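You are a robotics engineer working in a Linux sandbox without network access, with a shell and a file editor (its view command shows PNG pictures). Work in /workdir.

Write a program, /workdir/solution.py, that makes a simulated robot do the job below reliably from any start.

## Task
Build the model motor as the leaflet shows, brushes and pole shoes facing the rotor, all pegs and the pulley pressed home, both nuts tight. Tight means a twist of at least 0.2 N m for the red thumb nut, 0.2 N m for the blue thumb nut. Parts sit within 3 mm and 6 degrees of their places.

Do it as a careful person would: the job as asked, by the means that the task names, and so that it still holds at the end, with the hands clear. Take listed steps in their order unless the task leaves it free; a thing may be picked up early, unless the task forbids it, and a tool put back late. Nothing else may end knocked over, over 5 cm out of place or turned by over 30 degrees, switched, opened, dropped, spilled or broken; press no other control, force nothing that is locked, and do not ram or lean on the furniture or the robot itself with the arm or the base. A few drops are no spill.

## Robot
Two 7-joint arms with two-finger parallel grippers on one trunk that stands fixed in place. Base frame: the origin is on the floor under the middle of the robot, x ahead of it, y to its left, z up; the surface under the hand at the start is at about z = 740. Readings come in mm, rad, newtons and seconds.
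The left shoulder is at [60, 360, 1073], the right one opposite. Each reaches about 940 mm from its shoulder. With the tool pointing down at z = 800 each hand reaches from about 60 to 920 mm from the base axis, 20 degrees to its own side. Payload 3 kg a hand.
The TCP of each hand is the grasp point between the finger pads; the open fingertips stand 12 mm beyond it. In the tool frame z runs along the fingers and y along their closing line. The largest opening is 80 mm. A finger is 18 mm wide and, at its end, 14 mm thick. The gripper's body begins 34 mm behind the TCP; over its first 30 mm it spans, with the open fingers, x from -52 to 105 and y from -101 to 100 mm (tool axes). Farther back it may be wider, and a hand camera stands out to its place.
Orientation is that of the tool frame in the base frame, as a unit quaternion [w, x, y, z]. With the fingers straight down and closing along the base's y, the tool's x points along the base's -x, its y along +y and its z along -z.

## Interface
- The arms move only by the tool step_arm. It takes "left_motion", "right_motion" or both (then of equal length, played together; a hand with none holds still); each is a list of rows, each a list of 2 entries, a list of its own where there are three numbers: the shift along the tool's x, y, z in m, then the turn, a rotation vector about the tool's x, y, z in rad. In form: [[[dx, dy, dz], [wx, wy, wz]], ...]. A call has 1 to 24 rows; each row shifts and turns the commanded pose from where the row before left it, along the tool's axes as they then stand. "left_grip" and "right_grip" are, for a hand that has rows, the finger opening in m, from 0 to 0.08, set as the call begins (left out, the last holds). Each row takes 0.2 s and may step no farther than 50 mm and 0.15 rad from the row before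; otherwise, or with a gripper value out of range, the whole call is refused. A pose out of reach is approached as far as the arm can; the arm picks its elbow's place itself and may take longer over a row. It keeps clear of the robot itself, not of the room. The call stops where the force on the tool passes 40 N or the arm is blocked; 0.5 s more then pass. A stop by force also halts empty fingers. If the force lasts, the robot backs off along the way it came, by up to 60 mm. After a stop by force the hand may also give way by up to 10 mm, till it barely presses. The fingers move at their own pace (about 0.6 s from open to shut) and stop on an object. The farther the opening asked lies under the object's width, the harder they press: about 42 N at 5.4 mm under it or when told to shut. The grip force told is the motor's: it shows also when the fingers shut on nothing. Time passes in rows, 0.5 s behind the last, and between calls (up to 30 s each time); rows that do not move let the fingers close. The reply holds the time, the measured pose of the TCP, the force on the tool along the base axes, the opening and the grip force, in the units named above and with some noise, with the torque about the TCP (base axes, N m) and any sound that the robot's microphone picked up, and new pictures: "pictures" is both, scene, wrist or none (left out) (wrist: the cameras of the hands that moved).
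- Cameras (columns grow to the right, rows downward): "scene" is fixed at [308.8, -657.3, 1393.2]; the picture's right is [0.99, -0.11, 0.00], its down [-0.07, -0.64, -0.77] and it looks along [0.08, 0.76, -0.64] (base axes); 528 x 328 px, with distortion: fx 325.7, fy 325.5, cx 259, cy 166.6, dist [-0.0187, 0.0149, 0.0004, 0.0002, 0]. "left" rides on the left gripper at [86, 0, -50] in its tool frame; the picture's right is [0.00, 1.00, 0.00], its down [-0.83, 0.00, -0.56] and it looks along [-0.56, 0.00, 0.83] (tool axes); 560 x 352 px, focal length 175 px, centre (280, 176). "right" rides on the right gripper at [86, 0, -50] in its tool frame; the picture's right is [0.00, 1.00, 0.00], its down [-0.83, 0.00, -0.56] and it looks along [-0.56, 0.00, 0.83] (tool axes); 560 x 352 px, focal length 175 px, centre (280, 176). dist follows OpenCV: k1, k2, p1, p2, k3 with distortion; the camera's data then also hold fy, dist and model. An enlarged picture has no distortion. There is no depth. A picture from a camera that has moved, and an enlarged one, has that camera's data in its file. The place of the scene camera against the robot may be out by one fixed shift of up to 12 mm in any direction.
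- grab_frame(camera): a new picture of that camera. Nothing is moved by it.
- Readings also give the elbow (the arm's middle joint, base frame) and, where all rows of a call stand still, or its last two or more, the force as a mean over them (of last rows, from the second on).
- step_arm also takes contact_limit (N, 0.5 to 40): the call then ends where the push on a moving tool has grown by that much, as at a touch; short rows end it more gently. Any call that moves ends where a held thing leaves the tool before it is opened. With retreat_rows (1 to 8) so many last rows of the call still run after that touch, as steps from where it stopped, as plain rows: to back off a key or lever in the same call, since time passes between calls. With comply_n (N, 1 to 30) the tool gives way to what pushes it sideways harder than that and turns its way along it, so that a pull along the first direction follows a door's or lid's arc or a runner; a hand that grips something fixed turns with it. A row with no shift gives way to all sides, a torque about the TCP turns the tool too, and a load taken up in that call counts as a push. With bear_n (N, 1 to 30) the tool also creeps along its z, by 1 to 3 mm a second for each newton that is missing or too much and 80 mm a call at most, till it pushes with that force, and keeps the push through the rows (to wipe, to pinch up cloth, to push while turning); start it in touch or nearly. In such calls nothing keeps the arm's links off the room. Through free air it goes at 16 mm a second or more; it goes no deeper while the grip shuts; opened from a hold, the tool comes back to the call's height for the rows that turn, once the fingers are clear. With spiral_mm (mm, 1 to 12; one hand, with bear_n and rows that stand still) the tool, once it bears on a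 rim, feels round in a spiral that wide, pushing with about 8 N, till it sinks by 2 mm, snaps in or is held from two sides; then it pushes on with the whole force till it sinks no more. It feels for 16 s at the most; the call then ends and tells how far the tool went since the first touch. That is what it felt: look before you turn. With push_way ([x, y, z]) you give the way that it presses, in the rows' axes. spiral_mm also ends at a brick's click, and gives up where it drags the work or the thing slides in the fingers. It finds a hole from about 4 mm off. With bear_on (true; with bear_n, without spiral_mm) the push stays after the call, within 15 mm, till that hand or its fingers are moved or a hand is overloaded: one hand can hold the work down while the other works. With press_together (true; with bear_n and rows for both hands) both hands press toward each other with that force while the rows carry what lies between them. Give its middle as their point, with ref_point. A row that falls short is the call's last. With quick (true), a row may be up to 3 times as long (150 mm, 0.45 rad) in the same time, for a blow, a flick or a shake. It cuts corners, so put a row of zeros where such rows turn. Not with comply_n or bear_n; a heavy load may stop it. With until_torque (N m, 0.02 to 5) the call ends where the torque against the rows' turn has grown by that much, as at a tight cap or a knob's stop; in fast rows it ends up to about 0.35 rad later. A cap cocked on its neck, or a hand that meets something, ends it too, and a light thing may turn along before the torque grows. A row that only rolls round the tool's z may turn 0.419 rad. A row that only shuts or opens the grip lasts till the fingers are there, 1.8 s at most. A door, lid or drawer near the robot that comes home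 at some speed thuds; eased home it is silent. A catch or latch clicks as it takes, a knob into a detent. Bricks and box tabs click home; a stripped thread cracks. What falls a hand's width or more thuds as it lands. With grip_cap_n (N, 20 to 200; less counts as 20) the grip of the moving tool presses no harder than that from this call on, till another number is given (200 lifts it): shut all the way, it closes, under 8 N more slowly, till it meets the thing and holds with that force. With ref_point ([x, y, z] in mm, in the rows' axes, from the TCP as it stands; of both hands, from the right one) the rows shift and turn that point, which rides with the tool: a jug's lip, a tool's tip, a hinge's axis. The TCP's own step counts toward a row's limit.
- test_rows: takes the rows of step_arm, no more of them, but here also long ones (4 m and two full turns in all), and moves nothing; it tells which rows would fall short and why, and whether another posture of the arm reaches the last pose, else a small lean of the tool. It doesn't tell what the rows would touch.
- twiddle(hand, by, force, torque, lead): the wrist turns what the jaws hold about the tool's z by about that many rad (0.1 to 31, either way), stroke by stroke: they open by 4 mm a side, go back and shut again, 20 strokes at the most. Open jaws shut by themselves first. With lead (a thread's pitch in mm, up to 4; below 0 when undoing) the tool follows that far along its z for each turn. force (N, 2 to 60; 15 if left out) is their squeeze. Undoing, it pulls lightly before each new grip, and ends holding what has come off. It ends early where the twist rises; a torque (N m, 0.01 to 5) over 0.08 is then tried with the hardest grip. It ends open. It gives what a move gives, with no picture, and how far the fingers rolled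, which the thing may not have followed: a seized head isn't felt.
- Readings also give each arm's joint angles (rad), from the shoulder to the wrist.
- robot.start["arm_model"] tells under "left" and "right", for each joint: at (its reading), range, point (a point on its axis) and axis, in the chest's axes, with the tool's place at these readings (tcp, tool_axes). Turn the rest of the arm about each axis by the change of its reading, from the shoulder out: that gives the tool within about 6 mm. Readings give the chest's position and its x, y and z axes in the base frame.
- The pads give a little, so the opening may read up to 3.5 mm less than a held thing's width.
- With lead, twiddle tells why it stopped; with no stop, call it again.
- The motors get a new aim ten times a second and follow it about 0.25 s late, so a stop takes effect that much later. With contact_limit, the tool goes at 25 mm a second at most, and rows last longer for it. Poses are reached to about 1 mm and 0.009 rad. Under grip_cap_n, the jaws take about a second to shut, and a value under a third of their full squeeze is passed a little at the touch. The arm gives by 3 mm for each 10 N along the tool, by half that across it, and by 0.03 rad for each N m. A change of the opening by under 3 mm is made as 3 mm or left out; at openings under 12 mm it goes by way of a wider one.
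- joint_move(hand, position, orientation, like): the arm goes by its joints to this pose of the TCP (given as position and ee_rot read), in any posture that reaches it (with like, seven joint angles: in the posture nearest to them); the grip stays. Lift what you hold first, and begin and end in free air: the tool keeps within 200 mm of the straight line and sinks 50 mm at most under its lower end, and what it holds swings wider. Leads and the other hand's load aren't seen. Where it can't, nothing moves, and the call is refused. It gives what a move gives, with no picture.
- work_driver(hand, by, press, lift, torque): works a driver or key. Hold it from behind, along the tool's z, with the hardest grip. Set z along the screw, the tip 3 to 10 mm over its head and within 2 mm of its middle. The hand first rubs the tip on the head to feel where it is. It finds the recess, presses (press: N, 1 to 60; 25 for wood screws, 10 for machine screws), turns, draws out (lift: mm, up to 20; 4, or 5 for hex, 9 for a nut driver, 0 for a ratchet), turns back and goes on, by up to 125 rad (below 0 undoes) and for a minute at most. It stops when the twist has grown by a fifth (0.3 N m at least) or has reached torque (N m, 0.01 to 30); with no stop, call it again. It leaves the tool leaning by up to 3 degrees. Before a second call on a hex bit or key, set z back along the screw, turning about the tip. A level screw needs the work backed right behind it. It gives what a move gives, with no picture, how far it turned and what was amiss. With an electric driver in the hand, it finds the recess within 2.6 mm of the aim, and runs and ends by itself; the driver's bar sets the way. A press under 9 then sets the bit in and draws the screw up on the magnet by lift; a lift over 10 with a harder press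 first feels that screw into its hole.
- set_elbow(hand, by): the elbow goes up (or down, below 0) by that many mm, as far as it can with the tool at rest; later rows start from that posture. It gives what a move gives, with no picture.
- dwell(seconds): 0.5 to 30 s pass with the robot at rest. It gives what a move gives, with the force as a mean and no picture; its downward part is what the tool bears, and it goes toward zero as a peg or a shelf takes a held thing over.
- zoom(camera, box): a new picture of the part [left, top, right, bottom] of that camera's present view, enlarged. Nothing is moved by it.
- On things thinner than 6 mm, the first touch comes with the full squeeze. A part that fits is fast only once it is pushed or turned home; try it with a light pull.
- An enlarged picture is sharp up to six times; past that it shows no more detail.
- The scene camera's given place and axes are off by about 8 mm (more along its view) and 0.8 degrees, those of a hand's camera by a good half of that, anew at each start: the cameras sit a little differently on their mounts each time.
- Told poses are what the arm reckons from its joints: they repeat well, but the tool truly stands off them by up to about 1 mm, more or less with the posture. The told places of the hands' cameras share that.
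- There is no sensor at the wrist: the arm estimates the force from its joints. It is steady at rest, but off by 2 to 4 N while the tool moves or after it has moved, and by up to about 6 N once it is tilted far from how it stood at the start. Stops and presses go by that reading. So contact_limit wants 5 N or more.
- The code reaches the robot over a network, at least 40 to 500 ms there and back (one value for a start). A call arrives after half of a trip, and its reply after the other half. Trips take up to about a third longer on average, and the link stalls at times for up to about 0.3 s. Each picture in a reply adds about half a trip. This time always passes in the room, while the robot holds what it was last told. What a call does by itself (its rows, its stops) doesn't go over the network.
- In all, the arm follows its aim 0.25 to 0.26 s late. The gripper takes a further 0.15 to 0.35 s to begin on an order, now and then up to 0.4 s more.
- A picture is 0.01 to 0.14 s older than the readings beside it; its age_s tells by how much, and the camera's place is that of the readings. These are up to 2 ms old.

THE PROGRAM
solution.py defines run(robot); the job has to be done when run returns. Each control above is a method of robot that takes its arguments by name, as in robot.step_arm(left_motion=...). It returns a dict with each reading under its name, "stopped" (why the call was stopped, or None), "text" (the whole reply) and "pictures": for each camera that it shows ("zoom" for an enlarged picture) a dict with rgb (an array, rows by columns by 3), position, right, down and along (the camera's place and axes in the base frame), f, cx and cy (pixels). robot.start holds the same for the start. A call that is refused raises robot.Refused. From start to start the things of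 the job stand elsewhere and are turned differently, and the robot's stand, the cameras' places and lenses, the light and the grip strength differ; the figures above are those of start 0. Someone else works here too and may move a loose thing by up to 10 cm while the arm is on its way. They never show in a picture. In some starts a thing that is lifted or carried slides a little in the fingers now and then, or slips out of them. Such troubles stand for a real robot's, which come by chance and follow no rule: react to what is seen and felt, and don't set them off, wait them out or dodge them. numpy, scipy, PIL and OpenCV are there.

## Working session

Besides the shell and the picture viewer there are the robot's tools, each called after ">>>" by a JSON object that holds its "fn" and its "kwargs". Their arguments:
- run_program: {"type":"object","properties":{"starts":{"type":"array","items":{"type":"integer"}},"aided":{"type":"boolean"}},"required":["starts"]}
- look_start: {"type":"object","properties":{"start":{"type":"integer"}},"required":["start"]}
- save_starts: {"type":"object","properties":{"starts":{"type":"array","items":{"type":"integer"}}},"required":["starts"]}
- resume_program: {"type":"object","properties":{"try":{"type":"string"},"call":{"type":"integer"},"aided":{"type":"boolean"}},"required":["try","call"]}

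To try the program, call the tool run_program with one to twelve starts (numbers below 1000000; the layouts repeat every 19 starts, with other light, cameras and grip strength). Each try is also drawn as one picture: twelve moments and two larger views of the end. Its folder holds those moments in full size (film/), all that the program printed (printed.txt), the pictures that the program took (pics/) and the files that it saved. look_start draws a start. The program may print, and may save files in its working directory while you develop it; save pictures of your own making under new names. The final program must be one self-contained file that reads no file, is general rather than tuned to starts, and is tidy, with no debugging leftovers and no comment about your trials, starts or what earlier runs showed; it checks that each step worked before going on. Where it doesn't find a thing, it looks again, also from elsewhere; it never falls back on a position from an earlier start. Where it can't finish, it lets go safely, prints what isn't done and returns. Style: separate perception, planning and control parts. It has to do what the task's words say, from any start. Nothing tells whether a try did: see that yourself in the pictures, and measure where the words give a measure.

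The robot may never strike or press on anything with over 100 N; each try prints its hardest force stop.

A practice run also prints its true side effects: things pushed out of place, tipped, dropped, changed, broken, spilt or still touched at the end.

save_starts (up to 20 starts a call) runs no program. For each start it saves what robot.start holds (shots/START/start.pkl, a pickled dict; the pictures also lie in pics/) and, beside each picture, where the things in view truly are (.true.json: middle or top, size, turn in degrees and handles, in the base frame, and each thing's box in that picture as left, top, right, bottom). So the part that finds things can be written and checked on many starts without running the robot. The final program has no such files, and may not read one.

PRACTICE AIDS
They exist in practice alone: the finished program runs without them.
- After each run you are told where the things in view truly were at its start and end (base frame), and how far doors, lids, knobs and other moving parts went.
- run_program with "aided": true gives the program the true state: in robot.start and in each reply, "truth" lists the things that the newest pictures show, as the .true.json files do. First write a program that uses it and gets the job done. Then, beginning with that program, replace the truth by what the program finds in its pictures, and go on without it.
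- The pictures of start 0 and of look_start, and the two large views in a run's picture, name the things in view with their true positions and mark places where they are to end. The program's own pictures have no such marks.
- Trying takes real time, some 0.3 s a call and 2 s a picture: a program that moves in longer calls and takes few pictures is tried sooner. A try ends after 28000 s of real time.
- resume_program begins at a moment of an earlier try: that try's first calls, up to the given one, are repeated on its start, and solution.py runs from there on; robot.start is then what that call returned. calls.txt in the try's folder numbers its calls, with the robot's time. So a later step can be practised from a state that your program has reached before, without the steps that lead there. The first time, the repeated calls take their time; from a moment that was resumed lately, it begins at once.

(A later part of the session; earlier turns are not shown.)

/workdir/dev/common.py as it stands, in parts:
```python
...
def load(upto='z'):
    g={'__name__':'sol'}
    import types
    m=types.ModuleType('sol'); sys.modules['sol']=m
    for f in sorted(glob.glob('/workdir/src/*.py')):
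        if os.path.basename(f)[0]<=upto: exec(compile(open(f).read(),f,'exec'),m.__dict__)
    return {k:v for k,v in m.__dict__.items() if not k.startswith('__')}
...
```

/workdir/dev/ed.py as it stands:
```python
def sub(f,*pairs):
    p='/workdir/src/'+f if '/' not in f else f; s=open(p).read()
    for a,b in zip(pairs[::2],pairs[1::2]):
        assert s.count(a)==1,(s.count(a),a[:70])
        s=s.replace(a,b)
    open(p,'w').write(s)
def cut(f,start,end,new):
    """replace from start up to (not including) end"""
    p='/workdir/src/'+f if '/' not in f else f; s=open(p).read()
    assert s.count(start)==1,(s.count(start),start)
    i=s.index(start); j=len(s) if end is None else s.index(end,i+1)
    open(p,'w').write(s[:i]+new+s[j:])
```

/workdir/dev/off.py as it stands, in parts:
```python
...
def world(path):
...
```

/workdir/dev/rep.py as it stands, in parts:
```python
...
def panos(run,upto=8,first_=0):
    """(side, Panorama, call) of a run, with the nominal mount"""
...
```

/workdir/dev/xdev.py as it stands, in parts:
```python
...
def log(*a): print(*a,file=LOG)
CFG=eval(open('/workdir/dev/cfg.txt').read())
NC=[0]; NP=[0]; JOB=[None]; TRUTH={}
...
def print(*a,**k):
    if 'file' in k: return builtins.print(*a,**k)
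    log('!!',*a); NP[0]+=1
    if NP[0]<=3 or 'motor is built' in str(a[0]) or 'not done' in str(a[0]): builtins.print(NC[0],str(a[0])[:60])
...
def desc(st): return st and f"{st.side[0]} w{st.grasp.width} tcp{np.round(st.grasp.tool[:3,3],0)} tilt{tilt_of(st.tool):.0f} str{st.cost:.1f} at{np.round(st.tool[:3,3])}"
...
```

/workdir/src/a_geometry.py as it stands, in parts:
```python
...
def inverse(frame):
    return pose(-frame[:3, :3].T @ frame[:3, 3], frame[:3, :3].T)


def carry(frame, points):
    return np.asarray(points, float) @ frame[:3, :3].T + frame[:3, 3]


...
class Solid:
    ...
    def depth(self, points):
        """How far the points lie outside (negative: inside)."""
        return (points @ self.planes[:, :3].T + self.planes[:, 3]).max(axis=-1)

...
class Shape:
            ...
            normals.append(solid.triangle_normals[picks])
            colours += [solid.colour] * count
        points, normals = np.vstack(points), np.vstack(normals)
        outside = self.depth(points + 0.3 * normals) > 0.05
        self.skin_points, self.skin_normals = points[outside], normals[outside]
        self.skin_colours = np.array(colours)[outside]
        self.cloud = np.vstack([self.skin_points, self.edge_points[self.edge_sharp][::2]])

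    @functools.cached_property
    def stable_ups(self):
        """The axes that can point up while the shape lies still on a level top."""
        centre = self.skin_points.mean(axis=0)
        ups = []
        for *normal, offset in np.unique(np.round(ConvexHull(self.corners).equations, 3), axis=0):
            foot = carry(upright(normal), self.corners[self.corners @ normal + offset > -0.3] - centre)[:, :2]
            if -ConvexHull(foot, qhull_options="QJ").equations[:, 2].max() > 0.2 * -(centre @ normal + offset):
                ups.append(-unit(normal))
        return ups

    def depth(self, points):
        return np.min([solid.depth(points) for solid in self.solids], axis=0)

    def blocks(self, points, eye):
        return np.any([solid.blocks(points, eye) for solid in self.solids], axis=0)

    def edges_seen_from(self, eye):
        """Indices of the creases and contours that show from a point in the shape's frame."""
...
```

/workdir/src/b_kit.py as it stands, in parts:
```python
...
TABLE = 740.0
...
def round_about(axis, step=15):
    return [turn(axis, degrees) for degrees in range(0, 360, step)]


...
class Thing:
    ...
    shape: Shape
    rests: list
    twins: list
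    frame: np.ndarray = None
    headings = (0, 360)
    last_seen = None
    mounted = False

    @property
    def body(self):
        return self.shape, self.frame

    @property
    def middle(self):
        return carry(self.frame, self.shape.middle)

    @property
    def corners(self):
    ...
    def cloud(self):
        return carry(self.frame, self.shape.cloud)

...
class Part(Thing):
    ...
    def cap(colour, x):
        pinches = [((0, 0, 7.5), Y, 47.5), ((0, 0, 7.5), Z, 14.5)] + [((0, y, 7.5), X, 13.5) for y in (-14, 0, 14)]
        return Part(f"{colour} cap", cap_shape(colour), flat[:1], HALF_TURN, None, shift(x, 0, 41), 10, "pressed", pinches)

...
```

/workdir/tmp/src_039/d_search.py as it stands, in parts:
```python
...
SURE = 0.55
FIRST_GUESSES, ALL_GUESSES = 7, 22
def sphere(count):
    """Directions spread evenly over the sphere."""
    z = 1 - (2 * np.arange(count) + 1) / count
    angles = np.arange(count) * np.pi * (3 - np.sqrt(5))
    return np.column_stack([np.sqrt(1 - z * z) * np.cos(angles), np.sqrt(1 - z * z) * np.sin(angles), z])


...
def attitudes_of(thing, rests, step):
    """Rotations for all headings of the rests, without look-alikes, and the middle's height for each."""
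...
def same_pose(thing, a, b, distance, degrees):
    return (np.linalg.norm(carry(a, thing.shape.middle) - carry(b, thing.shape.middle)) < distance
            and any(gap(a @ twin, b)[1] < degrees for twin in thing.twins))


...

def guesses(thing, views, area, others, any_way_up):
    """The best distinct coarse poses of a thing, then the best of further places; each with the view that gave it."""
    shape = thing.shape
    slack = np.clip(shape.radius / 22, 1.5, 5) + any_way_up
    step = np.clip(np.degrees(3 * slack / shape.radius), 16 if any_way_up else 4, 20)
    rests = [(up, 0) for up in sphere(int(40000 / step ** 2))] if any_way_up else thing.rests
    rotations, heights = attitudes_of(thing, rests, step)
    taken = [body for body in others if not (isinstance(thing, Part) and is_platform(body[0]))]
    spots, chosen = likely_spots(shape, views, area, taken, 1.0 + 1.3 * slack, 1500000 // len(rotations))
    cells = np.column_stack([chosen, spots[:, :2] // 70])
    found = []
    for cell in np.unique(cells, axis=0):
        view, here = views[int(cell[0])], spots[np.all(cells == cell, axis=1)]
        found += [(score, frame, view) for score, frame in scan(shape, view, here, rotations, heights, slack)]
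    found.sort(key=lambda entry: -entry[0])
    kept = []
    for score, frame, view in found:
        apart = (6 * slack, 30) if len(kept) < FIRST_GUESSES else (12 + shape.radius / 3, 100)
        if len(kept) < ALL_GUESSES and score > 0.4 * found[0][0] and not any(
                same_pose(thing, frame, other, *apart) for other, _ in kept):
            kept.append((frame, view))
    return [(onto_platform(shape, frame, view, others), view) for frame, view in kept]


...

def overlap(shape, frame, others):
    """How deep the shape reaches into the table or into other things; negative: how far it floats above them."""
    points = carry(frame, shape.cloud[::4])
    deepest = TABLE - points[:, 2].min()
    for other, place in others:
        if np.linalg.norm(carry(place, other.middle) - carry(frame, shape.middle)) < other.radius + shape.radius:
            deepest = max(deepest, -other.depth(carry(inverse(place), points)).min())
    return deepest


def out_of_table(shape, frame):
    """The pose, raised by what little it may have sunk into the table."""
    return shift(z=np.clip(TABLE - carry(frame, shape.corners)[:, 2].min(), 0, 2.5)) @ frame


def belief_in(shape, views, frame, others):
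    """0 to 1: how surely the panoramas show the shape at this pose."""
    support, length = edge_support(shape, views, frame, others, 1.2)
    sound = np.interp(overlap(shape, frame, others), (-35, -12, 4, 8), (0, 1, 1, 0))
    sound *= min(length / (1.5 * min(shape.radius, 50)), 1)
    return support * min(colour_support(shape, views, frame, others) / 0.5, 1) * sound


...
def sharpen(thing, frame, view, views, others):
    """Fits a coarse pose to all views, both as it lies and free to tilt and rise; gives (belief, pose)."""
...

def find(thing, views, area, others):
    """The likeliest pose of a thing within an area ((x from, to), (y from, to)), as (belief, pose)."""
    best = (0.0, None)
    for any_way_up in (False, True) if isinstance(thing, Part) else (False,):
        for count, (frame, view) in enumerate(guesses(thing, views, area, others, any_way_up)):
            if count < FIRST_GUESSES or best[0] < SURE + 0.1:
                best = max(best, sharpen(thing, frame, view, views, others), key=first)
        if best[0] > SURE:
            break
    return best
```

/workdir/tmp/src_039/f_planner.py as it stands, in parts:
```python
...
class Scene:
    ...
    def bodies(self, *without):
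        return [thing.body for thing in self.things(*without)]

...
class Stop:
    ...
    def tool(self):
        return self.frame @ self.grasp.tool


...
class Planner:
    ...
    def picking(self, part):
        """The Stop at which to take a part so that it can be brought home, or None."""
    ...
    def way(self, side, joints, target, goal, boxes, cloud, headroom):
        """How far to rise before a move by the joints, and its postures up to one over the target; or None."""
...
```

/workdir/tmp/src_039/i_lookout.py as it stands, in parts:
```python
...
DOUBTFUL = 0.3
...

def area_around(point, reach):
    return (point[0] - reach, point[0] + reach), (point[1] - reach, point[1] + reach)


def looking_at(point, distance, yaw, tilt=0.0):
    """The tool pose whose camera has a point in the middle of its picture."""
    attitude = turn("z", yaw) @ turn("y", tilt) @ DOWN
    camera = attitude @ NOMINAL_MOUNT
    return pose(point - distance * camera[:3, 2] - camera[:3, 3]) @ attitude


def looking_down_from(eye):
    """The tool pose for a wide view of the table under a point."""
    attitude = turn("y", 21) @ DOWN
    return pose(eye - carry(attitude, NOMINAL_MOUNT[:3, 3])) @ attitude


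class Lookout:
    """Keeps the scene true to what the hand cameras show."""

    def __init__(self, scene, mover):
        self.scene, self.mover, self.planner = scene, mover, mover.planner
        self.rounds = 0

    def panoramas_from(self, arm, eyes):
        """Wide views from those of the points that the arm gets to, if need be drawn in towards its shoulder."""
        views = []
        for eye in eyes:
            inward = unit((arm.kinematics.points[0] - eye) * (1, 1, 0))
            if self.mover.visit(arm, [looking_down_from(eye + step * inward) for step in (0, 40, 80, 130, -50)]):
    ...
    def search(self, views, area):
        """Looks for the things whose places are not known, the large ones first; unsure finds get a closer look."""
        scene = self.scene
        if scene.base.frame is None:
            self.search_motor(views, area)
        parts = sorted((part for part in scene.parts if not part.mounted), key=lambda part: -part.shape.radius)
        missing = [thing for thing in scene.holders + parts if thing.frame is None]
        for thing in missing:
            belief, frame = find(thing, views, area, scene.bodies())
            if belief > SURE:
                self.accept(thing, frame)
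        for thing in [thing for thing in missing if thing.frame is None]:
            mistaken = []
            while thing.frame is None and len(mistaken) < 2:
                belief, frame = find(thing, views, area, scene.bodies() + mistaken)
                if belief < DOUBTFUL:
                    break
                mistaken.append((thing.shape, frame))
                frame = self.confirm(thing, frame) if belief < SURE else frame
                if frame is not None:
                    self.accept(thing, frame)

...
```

```bash
cd /workdir && cat > tmp/e1.py <<'E'
import sys; sys.path.insert(0,'/workdir/dev')
from ed import *
sub('d_search.py','''def guesses(thing, views, area, others, any_way_up):
    """The best distinct coarse poses of a thing, then the best of further places; each with the view that gave it."""
    shape = thing.shape
''','''def guesses(thing, views, area, others, rests):
    """The best distinct coarse poses of a thing, then the best of further places; each with the view that gave it.

    It is tried on the given rests or, with none, any way up.
    """
    shape, any_way_up = thing.shape, not rests
''','''    rests = [(up, 0) for up in sphere(int(40000 / step ** 2))] if any_way_up else thing.rests
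    rotations, heights = attitudes_of(thing, rests, step)
''','''    rotations, heights = attitudes_of(thing, rests or [(up, 0) for up in sphere(int(40000 / step ** 2))], step)
''')
cut('d_search.py','def find(thing, views, area, others):',None,'''def area_around(point, reach):
    return (point[0] - reach, point[0] + reach), (point[1] - reach, point[1] + reach)


def find(thing, views, area, others, mistaken=()):
    """The likeliest pose of a thing within an area ((x from, to), (y from, to)), but for mistaken ones; as (belief, pose).

    A part that is not found as it usually lies is sought on its other faces, and then any way up.
    """
    finds = [(0.0, None)]
    enough = SURE if thing.last_seen is None else SURE + 0.15

    def seek(where, rests):
        for count, (frame, view) in enumerate(guesses(thing, views, where, others, rests)):
            if count < FIRST_GUESSES or max(map(first, finds)) < SURE + 0.1:
                belief, frame = sharpen(thing, frame, view, views, others)
                if not any(same_pose(thing, frame, wrong, 5, 20) for wrong in mistaken):
                    finds.append((belief, frame))

    for rests in [thing.rests, *([[(up, 0)] for up in thing.odd_ups] + [[]] if isinstance(thing, Part) else [])]:
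        seek(area, rests)
        if max(map(first, finds)) > enough:
            break
    else:
        belief, frame = max(finds, key=first)
        if isinstance(thing, Part) and belief > 0.1:
            seek(area_around(carry(frame, thing.shape.middle), 30), [])
    return max(finds, key=first)
''')
sub('b_kit.py','''    @property
    def goes_on_sideways(self):''','''    @functools.cached_property
    def odd_ups(self):
        """The axes that may point up after a fall, other than the usual ones and without look-alikes."""
        ups = [up for up, _ in self.rests]
        for up in self.shape.stable_ups:
            if all(up @ twin[:3, :3] @ known < 0.99 for twin in self.twins for known in ups):
                ups.append(up)
        return ups[len(self.rests):]

    @property
    def goes_on_sideways(self):''')
sub('i_lookout.py','''def area_around(point, reach):
    return (point[0] - reach, point[0] + reach), (point[1] - reach, point[1] + reach)


''','','''                belief, frame = find(thing, views, area, scene.bodies() + mistaken)
                if belief < DOUBTFUL:
                    break
                mistaken.append((thing.shape, frame))
''','''                belief, frame = find(thing, views, area, scene.bodies(), mistaken)
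                if belief < DOUBTFUL:
                    break
                mistaken.append(frame)
''')
E
python3 tmp/e1.py; cd dev; cat > t.py <<'E'
from rep import *
import time
run='040_start68'
st=pickle.load(open(f'/workdir/runs/{run}/ck_end.pkl','rb')); sc,pl=world(f'{run}/ck_end')
P=panos(run,2,373)
for s,v,_ in P: v.camera=v.tool@st['arms'][s][0]
V=[v for _,v,_ in P]; cap=sc.parts[4]; others=sc.bodies()
for p in sc.parts: print(p.name,np.round(p.odd_ups,2).tolist())
cap.last_seen=np.zeros(3)
t=time.time(); b,F=find(cap,V,area_around((440,-344),200),others); print(b,carry(F,cap.shape.middle),F[2,:3],time.time()-t)
t=time.time(); b,F=find(cap,V,area_around((440,-344),200),others,[F]); print(b,carry(F,cap.shape.middle),F[2,:3],time.time()-t)
cap.__dict__['odd_ups']=[]
t=time.time(); b,F=find(cap,V,area_around((440,-344),200),others); print(b,carry(F,cap.shape.middle),F[2,:3],time.time()-t)
cap.frame=F
t=time.time(); print(desc(pl.picking(cap)),time.time()-t)
E
python3 t.py
```

```text
black post [[-0.0, 1.0, -0.0], [0.0, 0.0, -1.0]]
white post [[-0.0, 1.0, -0.0], [0.0, 0.0, -1.0]]
rotor []
black cap [[-0.0, 1.0, -0.0], [0.0, 0.0, -1.0]]
white cap [[-0.0, 1.0, -0.0], [0.0, 0.0, -1.0]]
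pulley []
yellow brush holder [[-0.0, 1.0, -0.0], [0.0, 0.0, -1.0], [0.0, -0.95, 0.3]]
green brush holder [[-0.0, 1.0, -0.0], [0.0, 0.0, -1.0], [0.0, -0.95, 0.3]]
red pole shoe [[1.0, -0.0, 0.0], [-1.0, 0.0, -0.0]]
blue pole shoe [[1.0, -0.0, 0.0], [-1.0, 0.0, -0.0]]
first coil []
second coil []
bridge [[1.0, 0.0, 0.0]]
red nut [[0.0, -0.0, -1.0]]
blue nut [[0.0, -0.0, -1.0]]
0.8477794482625082 [ 471.02 -320.92  752.33] [-0.  0. -1.] 5.213391065597534
0.5430157483586839 [ 646.78 -405.    761.19] [ 0.   -0.85  0.53] 10.189855337142944
0.5430157483586839 [ 646.78 -405.    761.19] [ 0.   -0.85  0.53] 6.610718488693237
None 0.7879469394683838
```

```bash
cd /workdir && cat > tmp/e1.py <<'E'
import sys; sys.path.insert(0,'/workdir/dev')
from ed import *
cut('d_search.py','def overlap(shape, frame, others):','def out_of_table','''def clearances(points, others):
    """How far each point is from the table and the other things; negative inside them."""
    rooms, middle = points[:, 2] - TABLE, points.mean(axis=0)
    reach = np.linalg.norm(points - middle, axis=1).max()
    for other, place in others:
        if np.linalg.norm(carry(place, other.middle) - middle) < other.radius + reach:
            rooms = np.minimum(rooms, other.depth(carry(inverse(place), points)))
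    return rooms


def overlap(shape, frame, others):
    """How deep the shape reaches into the table or into other things; negative: how far it floats above them."""
    return -clearances(carry(frame, shape.cloud[::4]), others).min()


def is_borne(shape, frame, others):
    """Whether the shape could stay in this pose: it touches something on every side of its centre."""
    points = carry(frame, shape.cloud)
    rooms = clearances(points, others)
    feet = points[rooms < max(rooms.min(), 0) + 2.5] - carry(frame, shape.centre)
    return all((feet @ way[:3, 0]).max() > -3 for way in round_about("z", 30))


''')
sub('d_search.py','''    sound *= min(length / (1.5 * min(shape.radius, 50)), 1)
''','''    sound *= min(length / (1.5 * min(shape.radius, 50)), 1) * (1 if is_borne(shape, frame, others) else 0.75)
''')
E
python3 tmp/e1.py; grep -n 'skin_points.mean' src/*.py; sed -n 150,225p src/a_geometry.py; cat dev/srch.py dev/odd.py
```

```text
src/a_geometry.py:201:        centre = self.skin_points.mean(axis=0)
src/f_planner.py:280:        options, centre = [], part.shape.skin_points.mean(axis=0)
src/f_planner.py:329:        lever = np.linalg.norm(np.cross(grasp.contact - part.shape.skin_points.mean(axis=0), part.way))
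src/f_planner.py:524:        centre = carry(start, part.shape.skin_points.mean(axis=0))

    CREASE = np.cos(np.radians(40))

    def __init__(self, solids, strokes=(), spacing=1.5):
        self.solids, self.strokes = solids, strokes
        self.colours = list(dict.fromkeys(solid.colour for solid in solids))
        self.corners = np.vstack([solid.corners for solid in solids])
        self.middle = (self.corners.min(axis=0) + self.corners.max(axis=0)) / 2
        self.radius = np.linalg.norm(self.corners - self.middle, axis=1).max()
        self._sample_edges(strokes, spacing)
        self._sample_surface(2 * spacing)

    def _sample_edges(self, strokes, spacing):
        edges = [(*edge, edge[2] @ edge[3] < self.CREASE, 1 + self.colours.index(solid.colour))
                 for solid in self.solids if solid.outline for edge in solid.edges]
        edges += [(a, b, normal, normal, True, 0) for a, b, normal in strokes]
        rows = []
        for a, b, one, other, sharp, group in edges:
            length = np.linalg.norm(b - a)
            count = max(1, round(length / spacing))
            for k in range(count):
                rows.append([*(a + (k + 0.5) / count * (b - a)), *unit(b - a), *one, *other, sharp,
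                             min(length / count / spacing, 1.0), group])
        rows = np.array(rows)
        bare = [self.depth(rows[:, :3] + 0.3 * unit(rows[:, k:k + 3] + 0.3 * rows[:, j:j + 3])) > 0.02
                for k, j in ((6, 9), (9, 6))]
        rows = rows[bare[0] & bare[1]]
        self.edge_points, self.edge_tangents = rows[:, 0:3], rows[:, 3:6]
        self.edge_faces = rows[:, 6:12].reshape(-1, 2, 3)
        self.edge_sharp, self.edge_weights, self.edge_groups = rows[:, 12] > 0, rows[:, 13], rows[:, 14].astype(int)

    def _sample_surface(self, spacing):
        random = np.random.default_rng(0)
        points, normals, colours = [], [], []
        for solid in self.solids:
            a, b, c = solid.triangles.transpose(1, 0, 2)
            areas = np.linalg.norm(np.cross(b - a, c - a), axis=1) / 2
            count = int(areas.sum() / spacing ** 2) + 1
            picks = np.searchsorted(np.cumsum(areas), (np.arange(count) + 0.5) * areas.sum() / count)
            points.append(np.einsum("nk,nkd->nd", random.dirichlet((1, 1, 1), count), solid.triangles[picks]))
            normals.append(solid.triangle_normals[picks])
            colours += [solid.colour] * count
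        points, normals = np.vstack(points), np.vstack(normals)
        outside = self.depth(points + 0.3 * normals) > 0.05
        self.skin_points, self.skin_normals = points[outside], normals[outside]
        self.skin_colours = np.array(colours)[outside]
        self.cloud = np.vstack([self.skin_points, self.edge_points[self.edge_sharp][::2]])

    def stable_ups(self):
        """The axes that can point up while the shape lies still on a level top."""
        centre = self.skin_points.mean(axis=0)
        ups = []
        for *normal, offset in np.unique(np.round(ConvexHull(self.corners).equations, 3), axis=0):
            foot = carry(upright(normal), self.corners[self.corners @ normal + offset > -0.3] - centre)[:, :2]
            if -ConvexHull(foot, qhull_options="QJ").equations[:, 2].max() > 0.2 * -(centre @ normal + offset):
                ups.append(-unit(normal))
        return ups

    def depth(self, points):
        return np.min([solid.depth(points) for solid in self.solids], axis=0)

    def blocks(self, points, eye):
        return np.any([solid.blocks(points, eye) for solid in self.solids], axis=0)

    def edges_seen_from(self, eye):
        """Indices of the creases and contours that show from a point in the shape's frame."""
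        front = np.einsum("nkd,nd->nk", self.edge_faces, eye - self.edge_points) > 0
        index = np.flatnonzero(np.where(self.edge_sharp, front.any(axis=1), front[:, 0] != front[:, 1]))
        return index[~self.blocks(self.edge_points[index], eye)]

    def skin_seen_from(self, eye):
        facing = np.sum(self.skin_normals * unit(eye - self.skin_points), axis=1)
        index = np.flatnonzero(facing > 0.25)
        return index[~self.blocks(self.skin_points[index], eye)]

from rep import *
from ev import compare
class M: planner=None
for run in sys.argv[1:]:
    sc,pl=world(run+'/ck_s'); V=views(run); t=time.process_time()
    for p in sc.parts+sc.holders: p.frame=None
    lo=Lookout(sc,M); asked=[]
    lo.confirm=lambda th,fr:(asked.append(th.name),None)[1]
    lo.find_leaflet(V); lo.search(V,lo.job_area())
    print(run,[c for c in compare(sc,int(run.split('start')[1])) if 'holder 4' not in c],asked,round(time.process_time()-t),flush=True)
    st=pickle.load(open(f'/workdir/runs/{run}/ck_s.pkl','rb')); st['frames']=[t.frame for t in [sc.base,*sc.holders,*sc.parts]]; st['fix']=[(f.name,f.frame) for f in sc.fixtures]
    pickle.dump(st,open(f'/workdir/runs/{run}/ck_o.pkl','wb'))
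from off import *
import sys,time
np.set_printoptions(precision=2,suppress=True)
def ups_of(p):
    out=[]
    for up in p.shape.stable_ups:
        if not any(np.linalg.norm(t[:3,:3]@up-u)<0.3 for u in out for t in p.twins): out.append(up)
    return out+([Y] if p.name.split()[-1] in ("coil","nut","pulley") else [])
if __name__=='__main__':
  rng=np.random.default_rng(1)
  for k in (0,3,5,6,8,10,12,13):
    sc,pl=world(f'034_start49/ck{k}'); p=sc.parts[k]
    for q in sc.loose(p)+sc.holders: q.frame=None
    sc.fixtures=sc.fixtures[:1]
    for up in ups_of(p):
        res=[]
        for n in range(4):
            A=turn('z',rng.uniform(0,360))@upright(up); m=carry(A,p.shape.middle)
            p.frame=shift(rng.uniform(330,430)-m[0],rng.uniform(-90,90)-m[1],TABLE-carry(A,p.shape.corners)[:,2].min())@A
            s=pl.picking(p); res.append('-' if s is None else f'w{s.grasp.width}t{tilt_of(s.tool):.0f}')
        print(p.name,up,res,flush=True)
```

```bash
cd /workdir && ls src dev && wc -l src/*.py && cat src/a_geometry.py
```

```text
dev:
build.py
cal1.py
cal2.py
cal3.py
cfg.txt
common.py
dbg.py
det.py
dims.py
dry.py
ed.py
ev.py
explore.py
h1.py
kin.py
lg
odd.py
off.py
pl.py
quiet.md
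rep.py
srch.py
sv.py
t.py
tile.py
tl.py
truth.py
x1.py
x2.py
xdev.py
xlib.py

src:
a_geometry.py
b_kit.py
c_vision.py
d_search.py
e_kinematics.py
f_planner.py
g_arm.py
h_mover.py
i_lookout.py
j_fitter.py
k_job.py
   233 src/a_geometry.py
   299 src/b_kit.py
   216 src/c_vision.py
   339 src/d_search.py
    89 src/e_kinematics.py
   652 src/f_planner.py
   173 src/g_arm.py
   116 src/h_mover.py
   339 src/i_lookout.py
   286 src/j_fitter.py
   170 src/k_job.py
  2912 total
"""Builds the model motor of the leaflet with two arms.

The file has five parts: geometry, the kit's shapes, perception, planning and control;
the job's steps follow at the end. Lengths are in mm, angles in rad unless named degrees.
Poses are 4 x 4 matrices; a_b or a "in" b means the pose of a in the frame of b.
"""
import collections
import contextlib
import functools
import itertools
import operator
from dataclasses import dataclass, field

import cv2
import numpy as np
from scipy.spatial import ConvexHull, KDTree
from scipy.spatial.transform import Rotation

# ======================================================================================
# Geometry
# ======================================================================================

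X, Y, Z = np.eye(3)
UP = Z
first = operator.itemgetter(0)


def pose(position=(0, 0, 0), rotation=None):
    out = np.eye(4)
    out[:3, 3] = position
    if rotation is not None:
        out[:3, :3] = rotation
    return out


def shift(x=0.0, y=0.0, z=0.0):
    return pose((x, y, z))


def rotation_of(vector):
    return cv2.Rodrigues(np.asarray(vector, float))[0]


def vector_of(rotation):
    return Rotation.from_matrix(rotation).as_rotvec()


def turn(axis, degrees):
    return pose(rotation=rotation_of(np.eye(3)["xyz".index(axis)] * np.radians(degrees)))


def twist(six):
    """The pose made of a shift (first three) and a rotation vector (last three)."""
    return pose(six[:3], rotation_of(six[3:]))


def inverse(frame):
    return pose(-frame[:3, :3].T @ frame[:3, 3], frame[:3, :3].T)


def carry(frame, points):
    return np.asarray(points, float) @ frame[:3, :3].T + frame[:3, 3]


def unit(vectors):
    vectors = np.asarray(vectors, float)
    return vectors / np.maximum(np.linalg.norm(vectors, axis=-1, keepdims=True), 1e-12)


def frame_from(position, y_axis, z_axis):
    z_axis = unit(z_axis)
    x_axis = unit(np.cross(y_axis, z_axis))
    return pose(position, np.column_stack([x_axis, np.cross(z_axis, x_axis), z_axis]))


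def upright(axis):
    """A turn that makes the axis point up."""
    return inverse(frame_from((0, 0, 0), Y if abs(axis[1]) < 0.9 else X, axis))


def gap(a, b):
    """Distance (mm) and angle (degrees) between two poses."""
    cosine = (np.sum(a[:3, :3] * b[:3, :3]) - 1) / 2
    return np.linalg.norm(a[:3, 3] - b[:3, 3]), np.degrees(np.arccos(np.clip(cosine, -1, 1)))


def between(a, b, share):
    swing = vector_of(a[:3, :3].T @ b[:3, :3])
    return pose(a[:3, 3] + share * (b[:3, 3] - a[:3, 3]), a[:3, :3] @ rotation_of(share * swing))


class Solid:
    """A convex body of one colour, kept as corners, planes and edges."""

    def __init__(self, corners, colour, outline=True):
        self.corners = np.asarray(corners, float)
        self.colour = colour
        self.outline = outline
        hull = ConvexHull(self.corners)
        self.planes, face = np.unique(np.round(hull.equations, 5) + 0.0, axis=0, return_inverse=True)
        self.triangles = self.corners[hull.simplices]
        self.triangle_normals = hull.equations[:, :3]
        self.edges = []
        for i, k in itertools.product(range(len(face)), range(3)):
            j = hull.neighbors[i, k]
            if i < j and face[i] != face[j]:
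                ends = self.corners[np.delete(hull.simplices[i], k)]
                self.edges.append((*ends, hull.equations[i, :3], hull.equations[j, :3]))

    def depth(self, points):
        """How far the points lie outside (negative: inside)."""
        return (points @ self.planes[:, :3].T + self.planes[:, 3]).max(axis=-1)

    def blocks(self, points, eye):
        """Whether the solid lies between each point and the eye."""
        start = points @ self.planes[:, :3].T + self.planes[:, 3] + 0.15
        slope = (eye - points) @ self.planes[:, :3].T
        cross = -start / np.where(np.abs(slope) < 1e-9, 1e-9, slope)
        enter = np.where(slope < 0, cross, 0.0).max(axis=1)
        leave = np.where(slope >= 0, cross, 1.0).min(axis=1)
        return np.maximum(enter, 0.0) < np.minimum(leave, 1.0)


def box(xs, ys, zs, colour, outline=True):
    return Solid(list(itertools.product(xs, ys, zs)), colour, outline)


def lathe(profile, colour, at=np.eye(4), sides=24):
    """A convex body turned about z from (radius, z) pairs."""
    angles = np.arange(sides) * 2 * np.pi / sides
    corners = [(r * np.cos(a), r * np.sin(a), z) for r, z in profile for a in angles]
    return Solid(carry(at, corners), colour)


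def circle(centre, radius, facing=1, at=np.eye(4), sides=16):
    """The strokes of a circle drawn on a face that looks along +z or -z."""
    angles = np.arange(sides + 1) * 2 * np.pi / sides
    radius /= np.cos(np.pi / sides)
    points = carry(at, centre + radius * np.column_stack([np.cos(angles), np.sin(angles), 0 * angles]))
    return [(a, b, facing * at[:3, 2]) for a, b in zip(points, points[1:])]


def rectangle(centre, half_x, half_y):
    points = [np.add(centre, (i * half_x, j * half_y, 0)) for i, j in ((1, 1), (-1, 1), (-1, -1), (1, -1), (1, 1))]
    return [(a, b, UP) for a, b in zip(points, points[1:])]


class Shape:
    """Solids and strokes drawn on them, sampled along the edges and over the surface."""

    CREASE = np.cos(np.radians(40))

    def __init__(self, solids, strokes=(), spacing=1.5):
        self.solids, self.strokes = solids, strokes
        self.colours = list(dict.fromkeys(solid.colour for solid in solids))
        self.corners = np.vstack([solid.corners for solid in solids])
        self.middle = (self.corners.min(axis=0) + self.corners.max(axis=0)) / 2
        self.radius = np.linalg.norm(self.corners - self.middle, axis=1).max()
        self._sample_edges(strokes, spacing)
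        self._sample_surface(2 * spacing)

    def _sample_edges(self, strokes, spacing):
        edges = [(*edge, edge[2] @ edge[3] < self.CREASE, 1 + self.colours.index(solid.colour))
                 for solid in self.solids if solid.outline for edge in solid.edges]
        edges += [(a, b, normal, normal, True, 0) for a, b, normal in strokes]
        rows = []
        for a, b, one, other, sharp, group in edges:
            length = np.linalg.norm(b - a)
            count = max(1, round(length / spacing))
            for k in range(count):
                rows.append([*(a + (k + 0.5) / count * (b - a)), *unit(b - a), *one, *other, sharp,
                             min(length / count / spacing, 1.0), group])
        rows = np.array(rows)
        bare = [self.depth(rows[:, :3] + 0.3 * unit(rows[:, k:k + 3] + 0.3 * rows[:, j:j + 3])) > 0.02
                for k, j in ((6, 9), (9, 6))]
        rows = rows[bare[0] & bare[1]]
        self.edge_points, self.edge_tangents = rows[:, 0:3], rows[:, 3:6]
        self.edge_faces = rows[:, 6:12].reshape(-1, 2, 3)
        self.edge_sharp, self.edge_weights, self.edge_groups = rows[:, 12] > 0, rows[:, 13], rows[:, 14].astype(int)

    def _sample_surface(self, spacing):
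        random = np.random.default_rng(0)
        points, normals, colours = [], [], []
        for solid in self.solids:
            a, b, c = solid.triangles.transpose(1, 0, 2)
            areas = np.linalg.norm(np.cross(b - a, c - a), axis=1) / 2
            count = int(areas.sum() / spacing ** 2) + 1
            picks = np.searchsorted(np.cumsum(areas), (np.arange(count) + 0.5) * areas.sum() / count)
            points.append(np.einsum("nk,nkd->nd", random.dirichlet((1, 1, 1), count), solid.triangles[picks]))
            normals.append(solid.triangle_normals[picks])
            colours += [solid.colour] * count
        points, normals = np.vstack(points), np.vstack(normals)
        outside = self.depth(points + 0.3 * normals) > 0.05
        self.skin_points, self.skin_normals = points[outside], normals[outside]
        self.skin_colours = np.array(colours)[outside]
        self.cloud = np.vstack([self.skin_points, self.edge_points[self.edge_sharp][::2]])

    def stable_ups(self):
        """The axes that can point up while the shape lies still on a level top."""
        centre = self.skin_points.mean(axis=0)
        ups = []
        for *normal, offset in np.unique(np.round(ConvexHull(self.corners).equations, 3), axis=0):
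            foot = carry(upright(normal), self.corners[self.corners @ normal + offset > -0.3] - centre)[:, :2]
            if -ConvexHull(foot, qhull_options="QJ").equations[:, 2].max() > 0.2 * -(centre @ normal + offset):
                ups.append(-unit(normal))
        return ups

    def depth(self, points):
        return np.min([solid.depth(points) for solid in self.solids], axis=0)

    def blocks(self, points, eye):
        return np.any([solid.blocks(points, eye) for solid in self.solids], axis=0)

    def edges_seen_from(self, eye):
        """Indices of the creases and contours that show from a point in the shape's frame."""
        front = np.einsum("nkd,nd->nk", self.edge_faces, eye - self.edge_points) > 0
        index = np.flatnonzero(np.where(self.edge_sharp, front.any(axis=1), front[:, 0] != front[:, 1]))
        return index[~self.blocks(self.edge_points[index], eye)]

    def skin_seen_from(self, eye):
        facing = np.sum(self.skin_normals * unit(eye - self.skin_points), axis=1)
        index = np.flatnonzero(facing > 0.25)
        return index[~self.blocks(self.skin_points[index], eye)]


def joined(pieces):
    """One shape from (shape, pose, whether its edges count) triples."""
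    solids = [Solid(carry(at, solid.corners), solid.colour, solid.outline and drawn)
              for shape, at, drawn in pieces for solid in shape.solids]
    strokes = [(carry(at, a), carry(at, b), at[:3, :3] @ normal)
               for shape, at, drawn in pieces if drawn for a, b, normal in shape.strokes]
    return Shape(solids, strokes, spacing=2.0)
```

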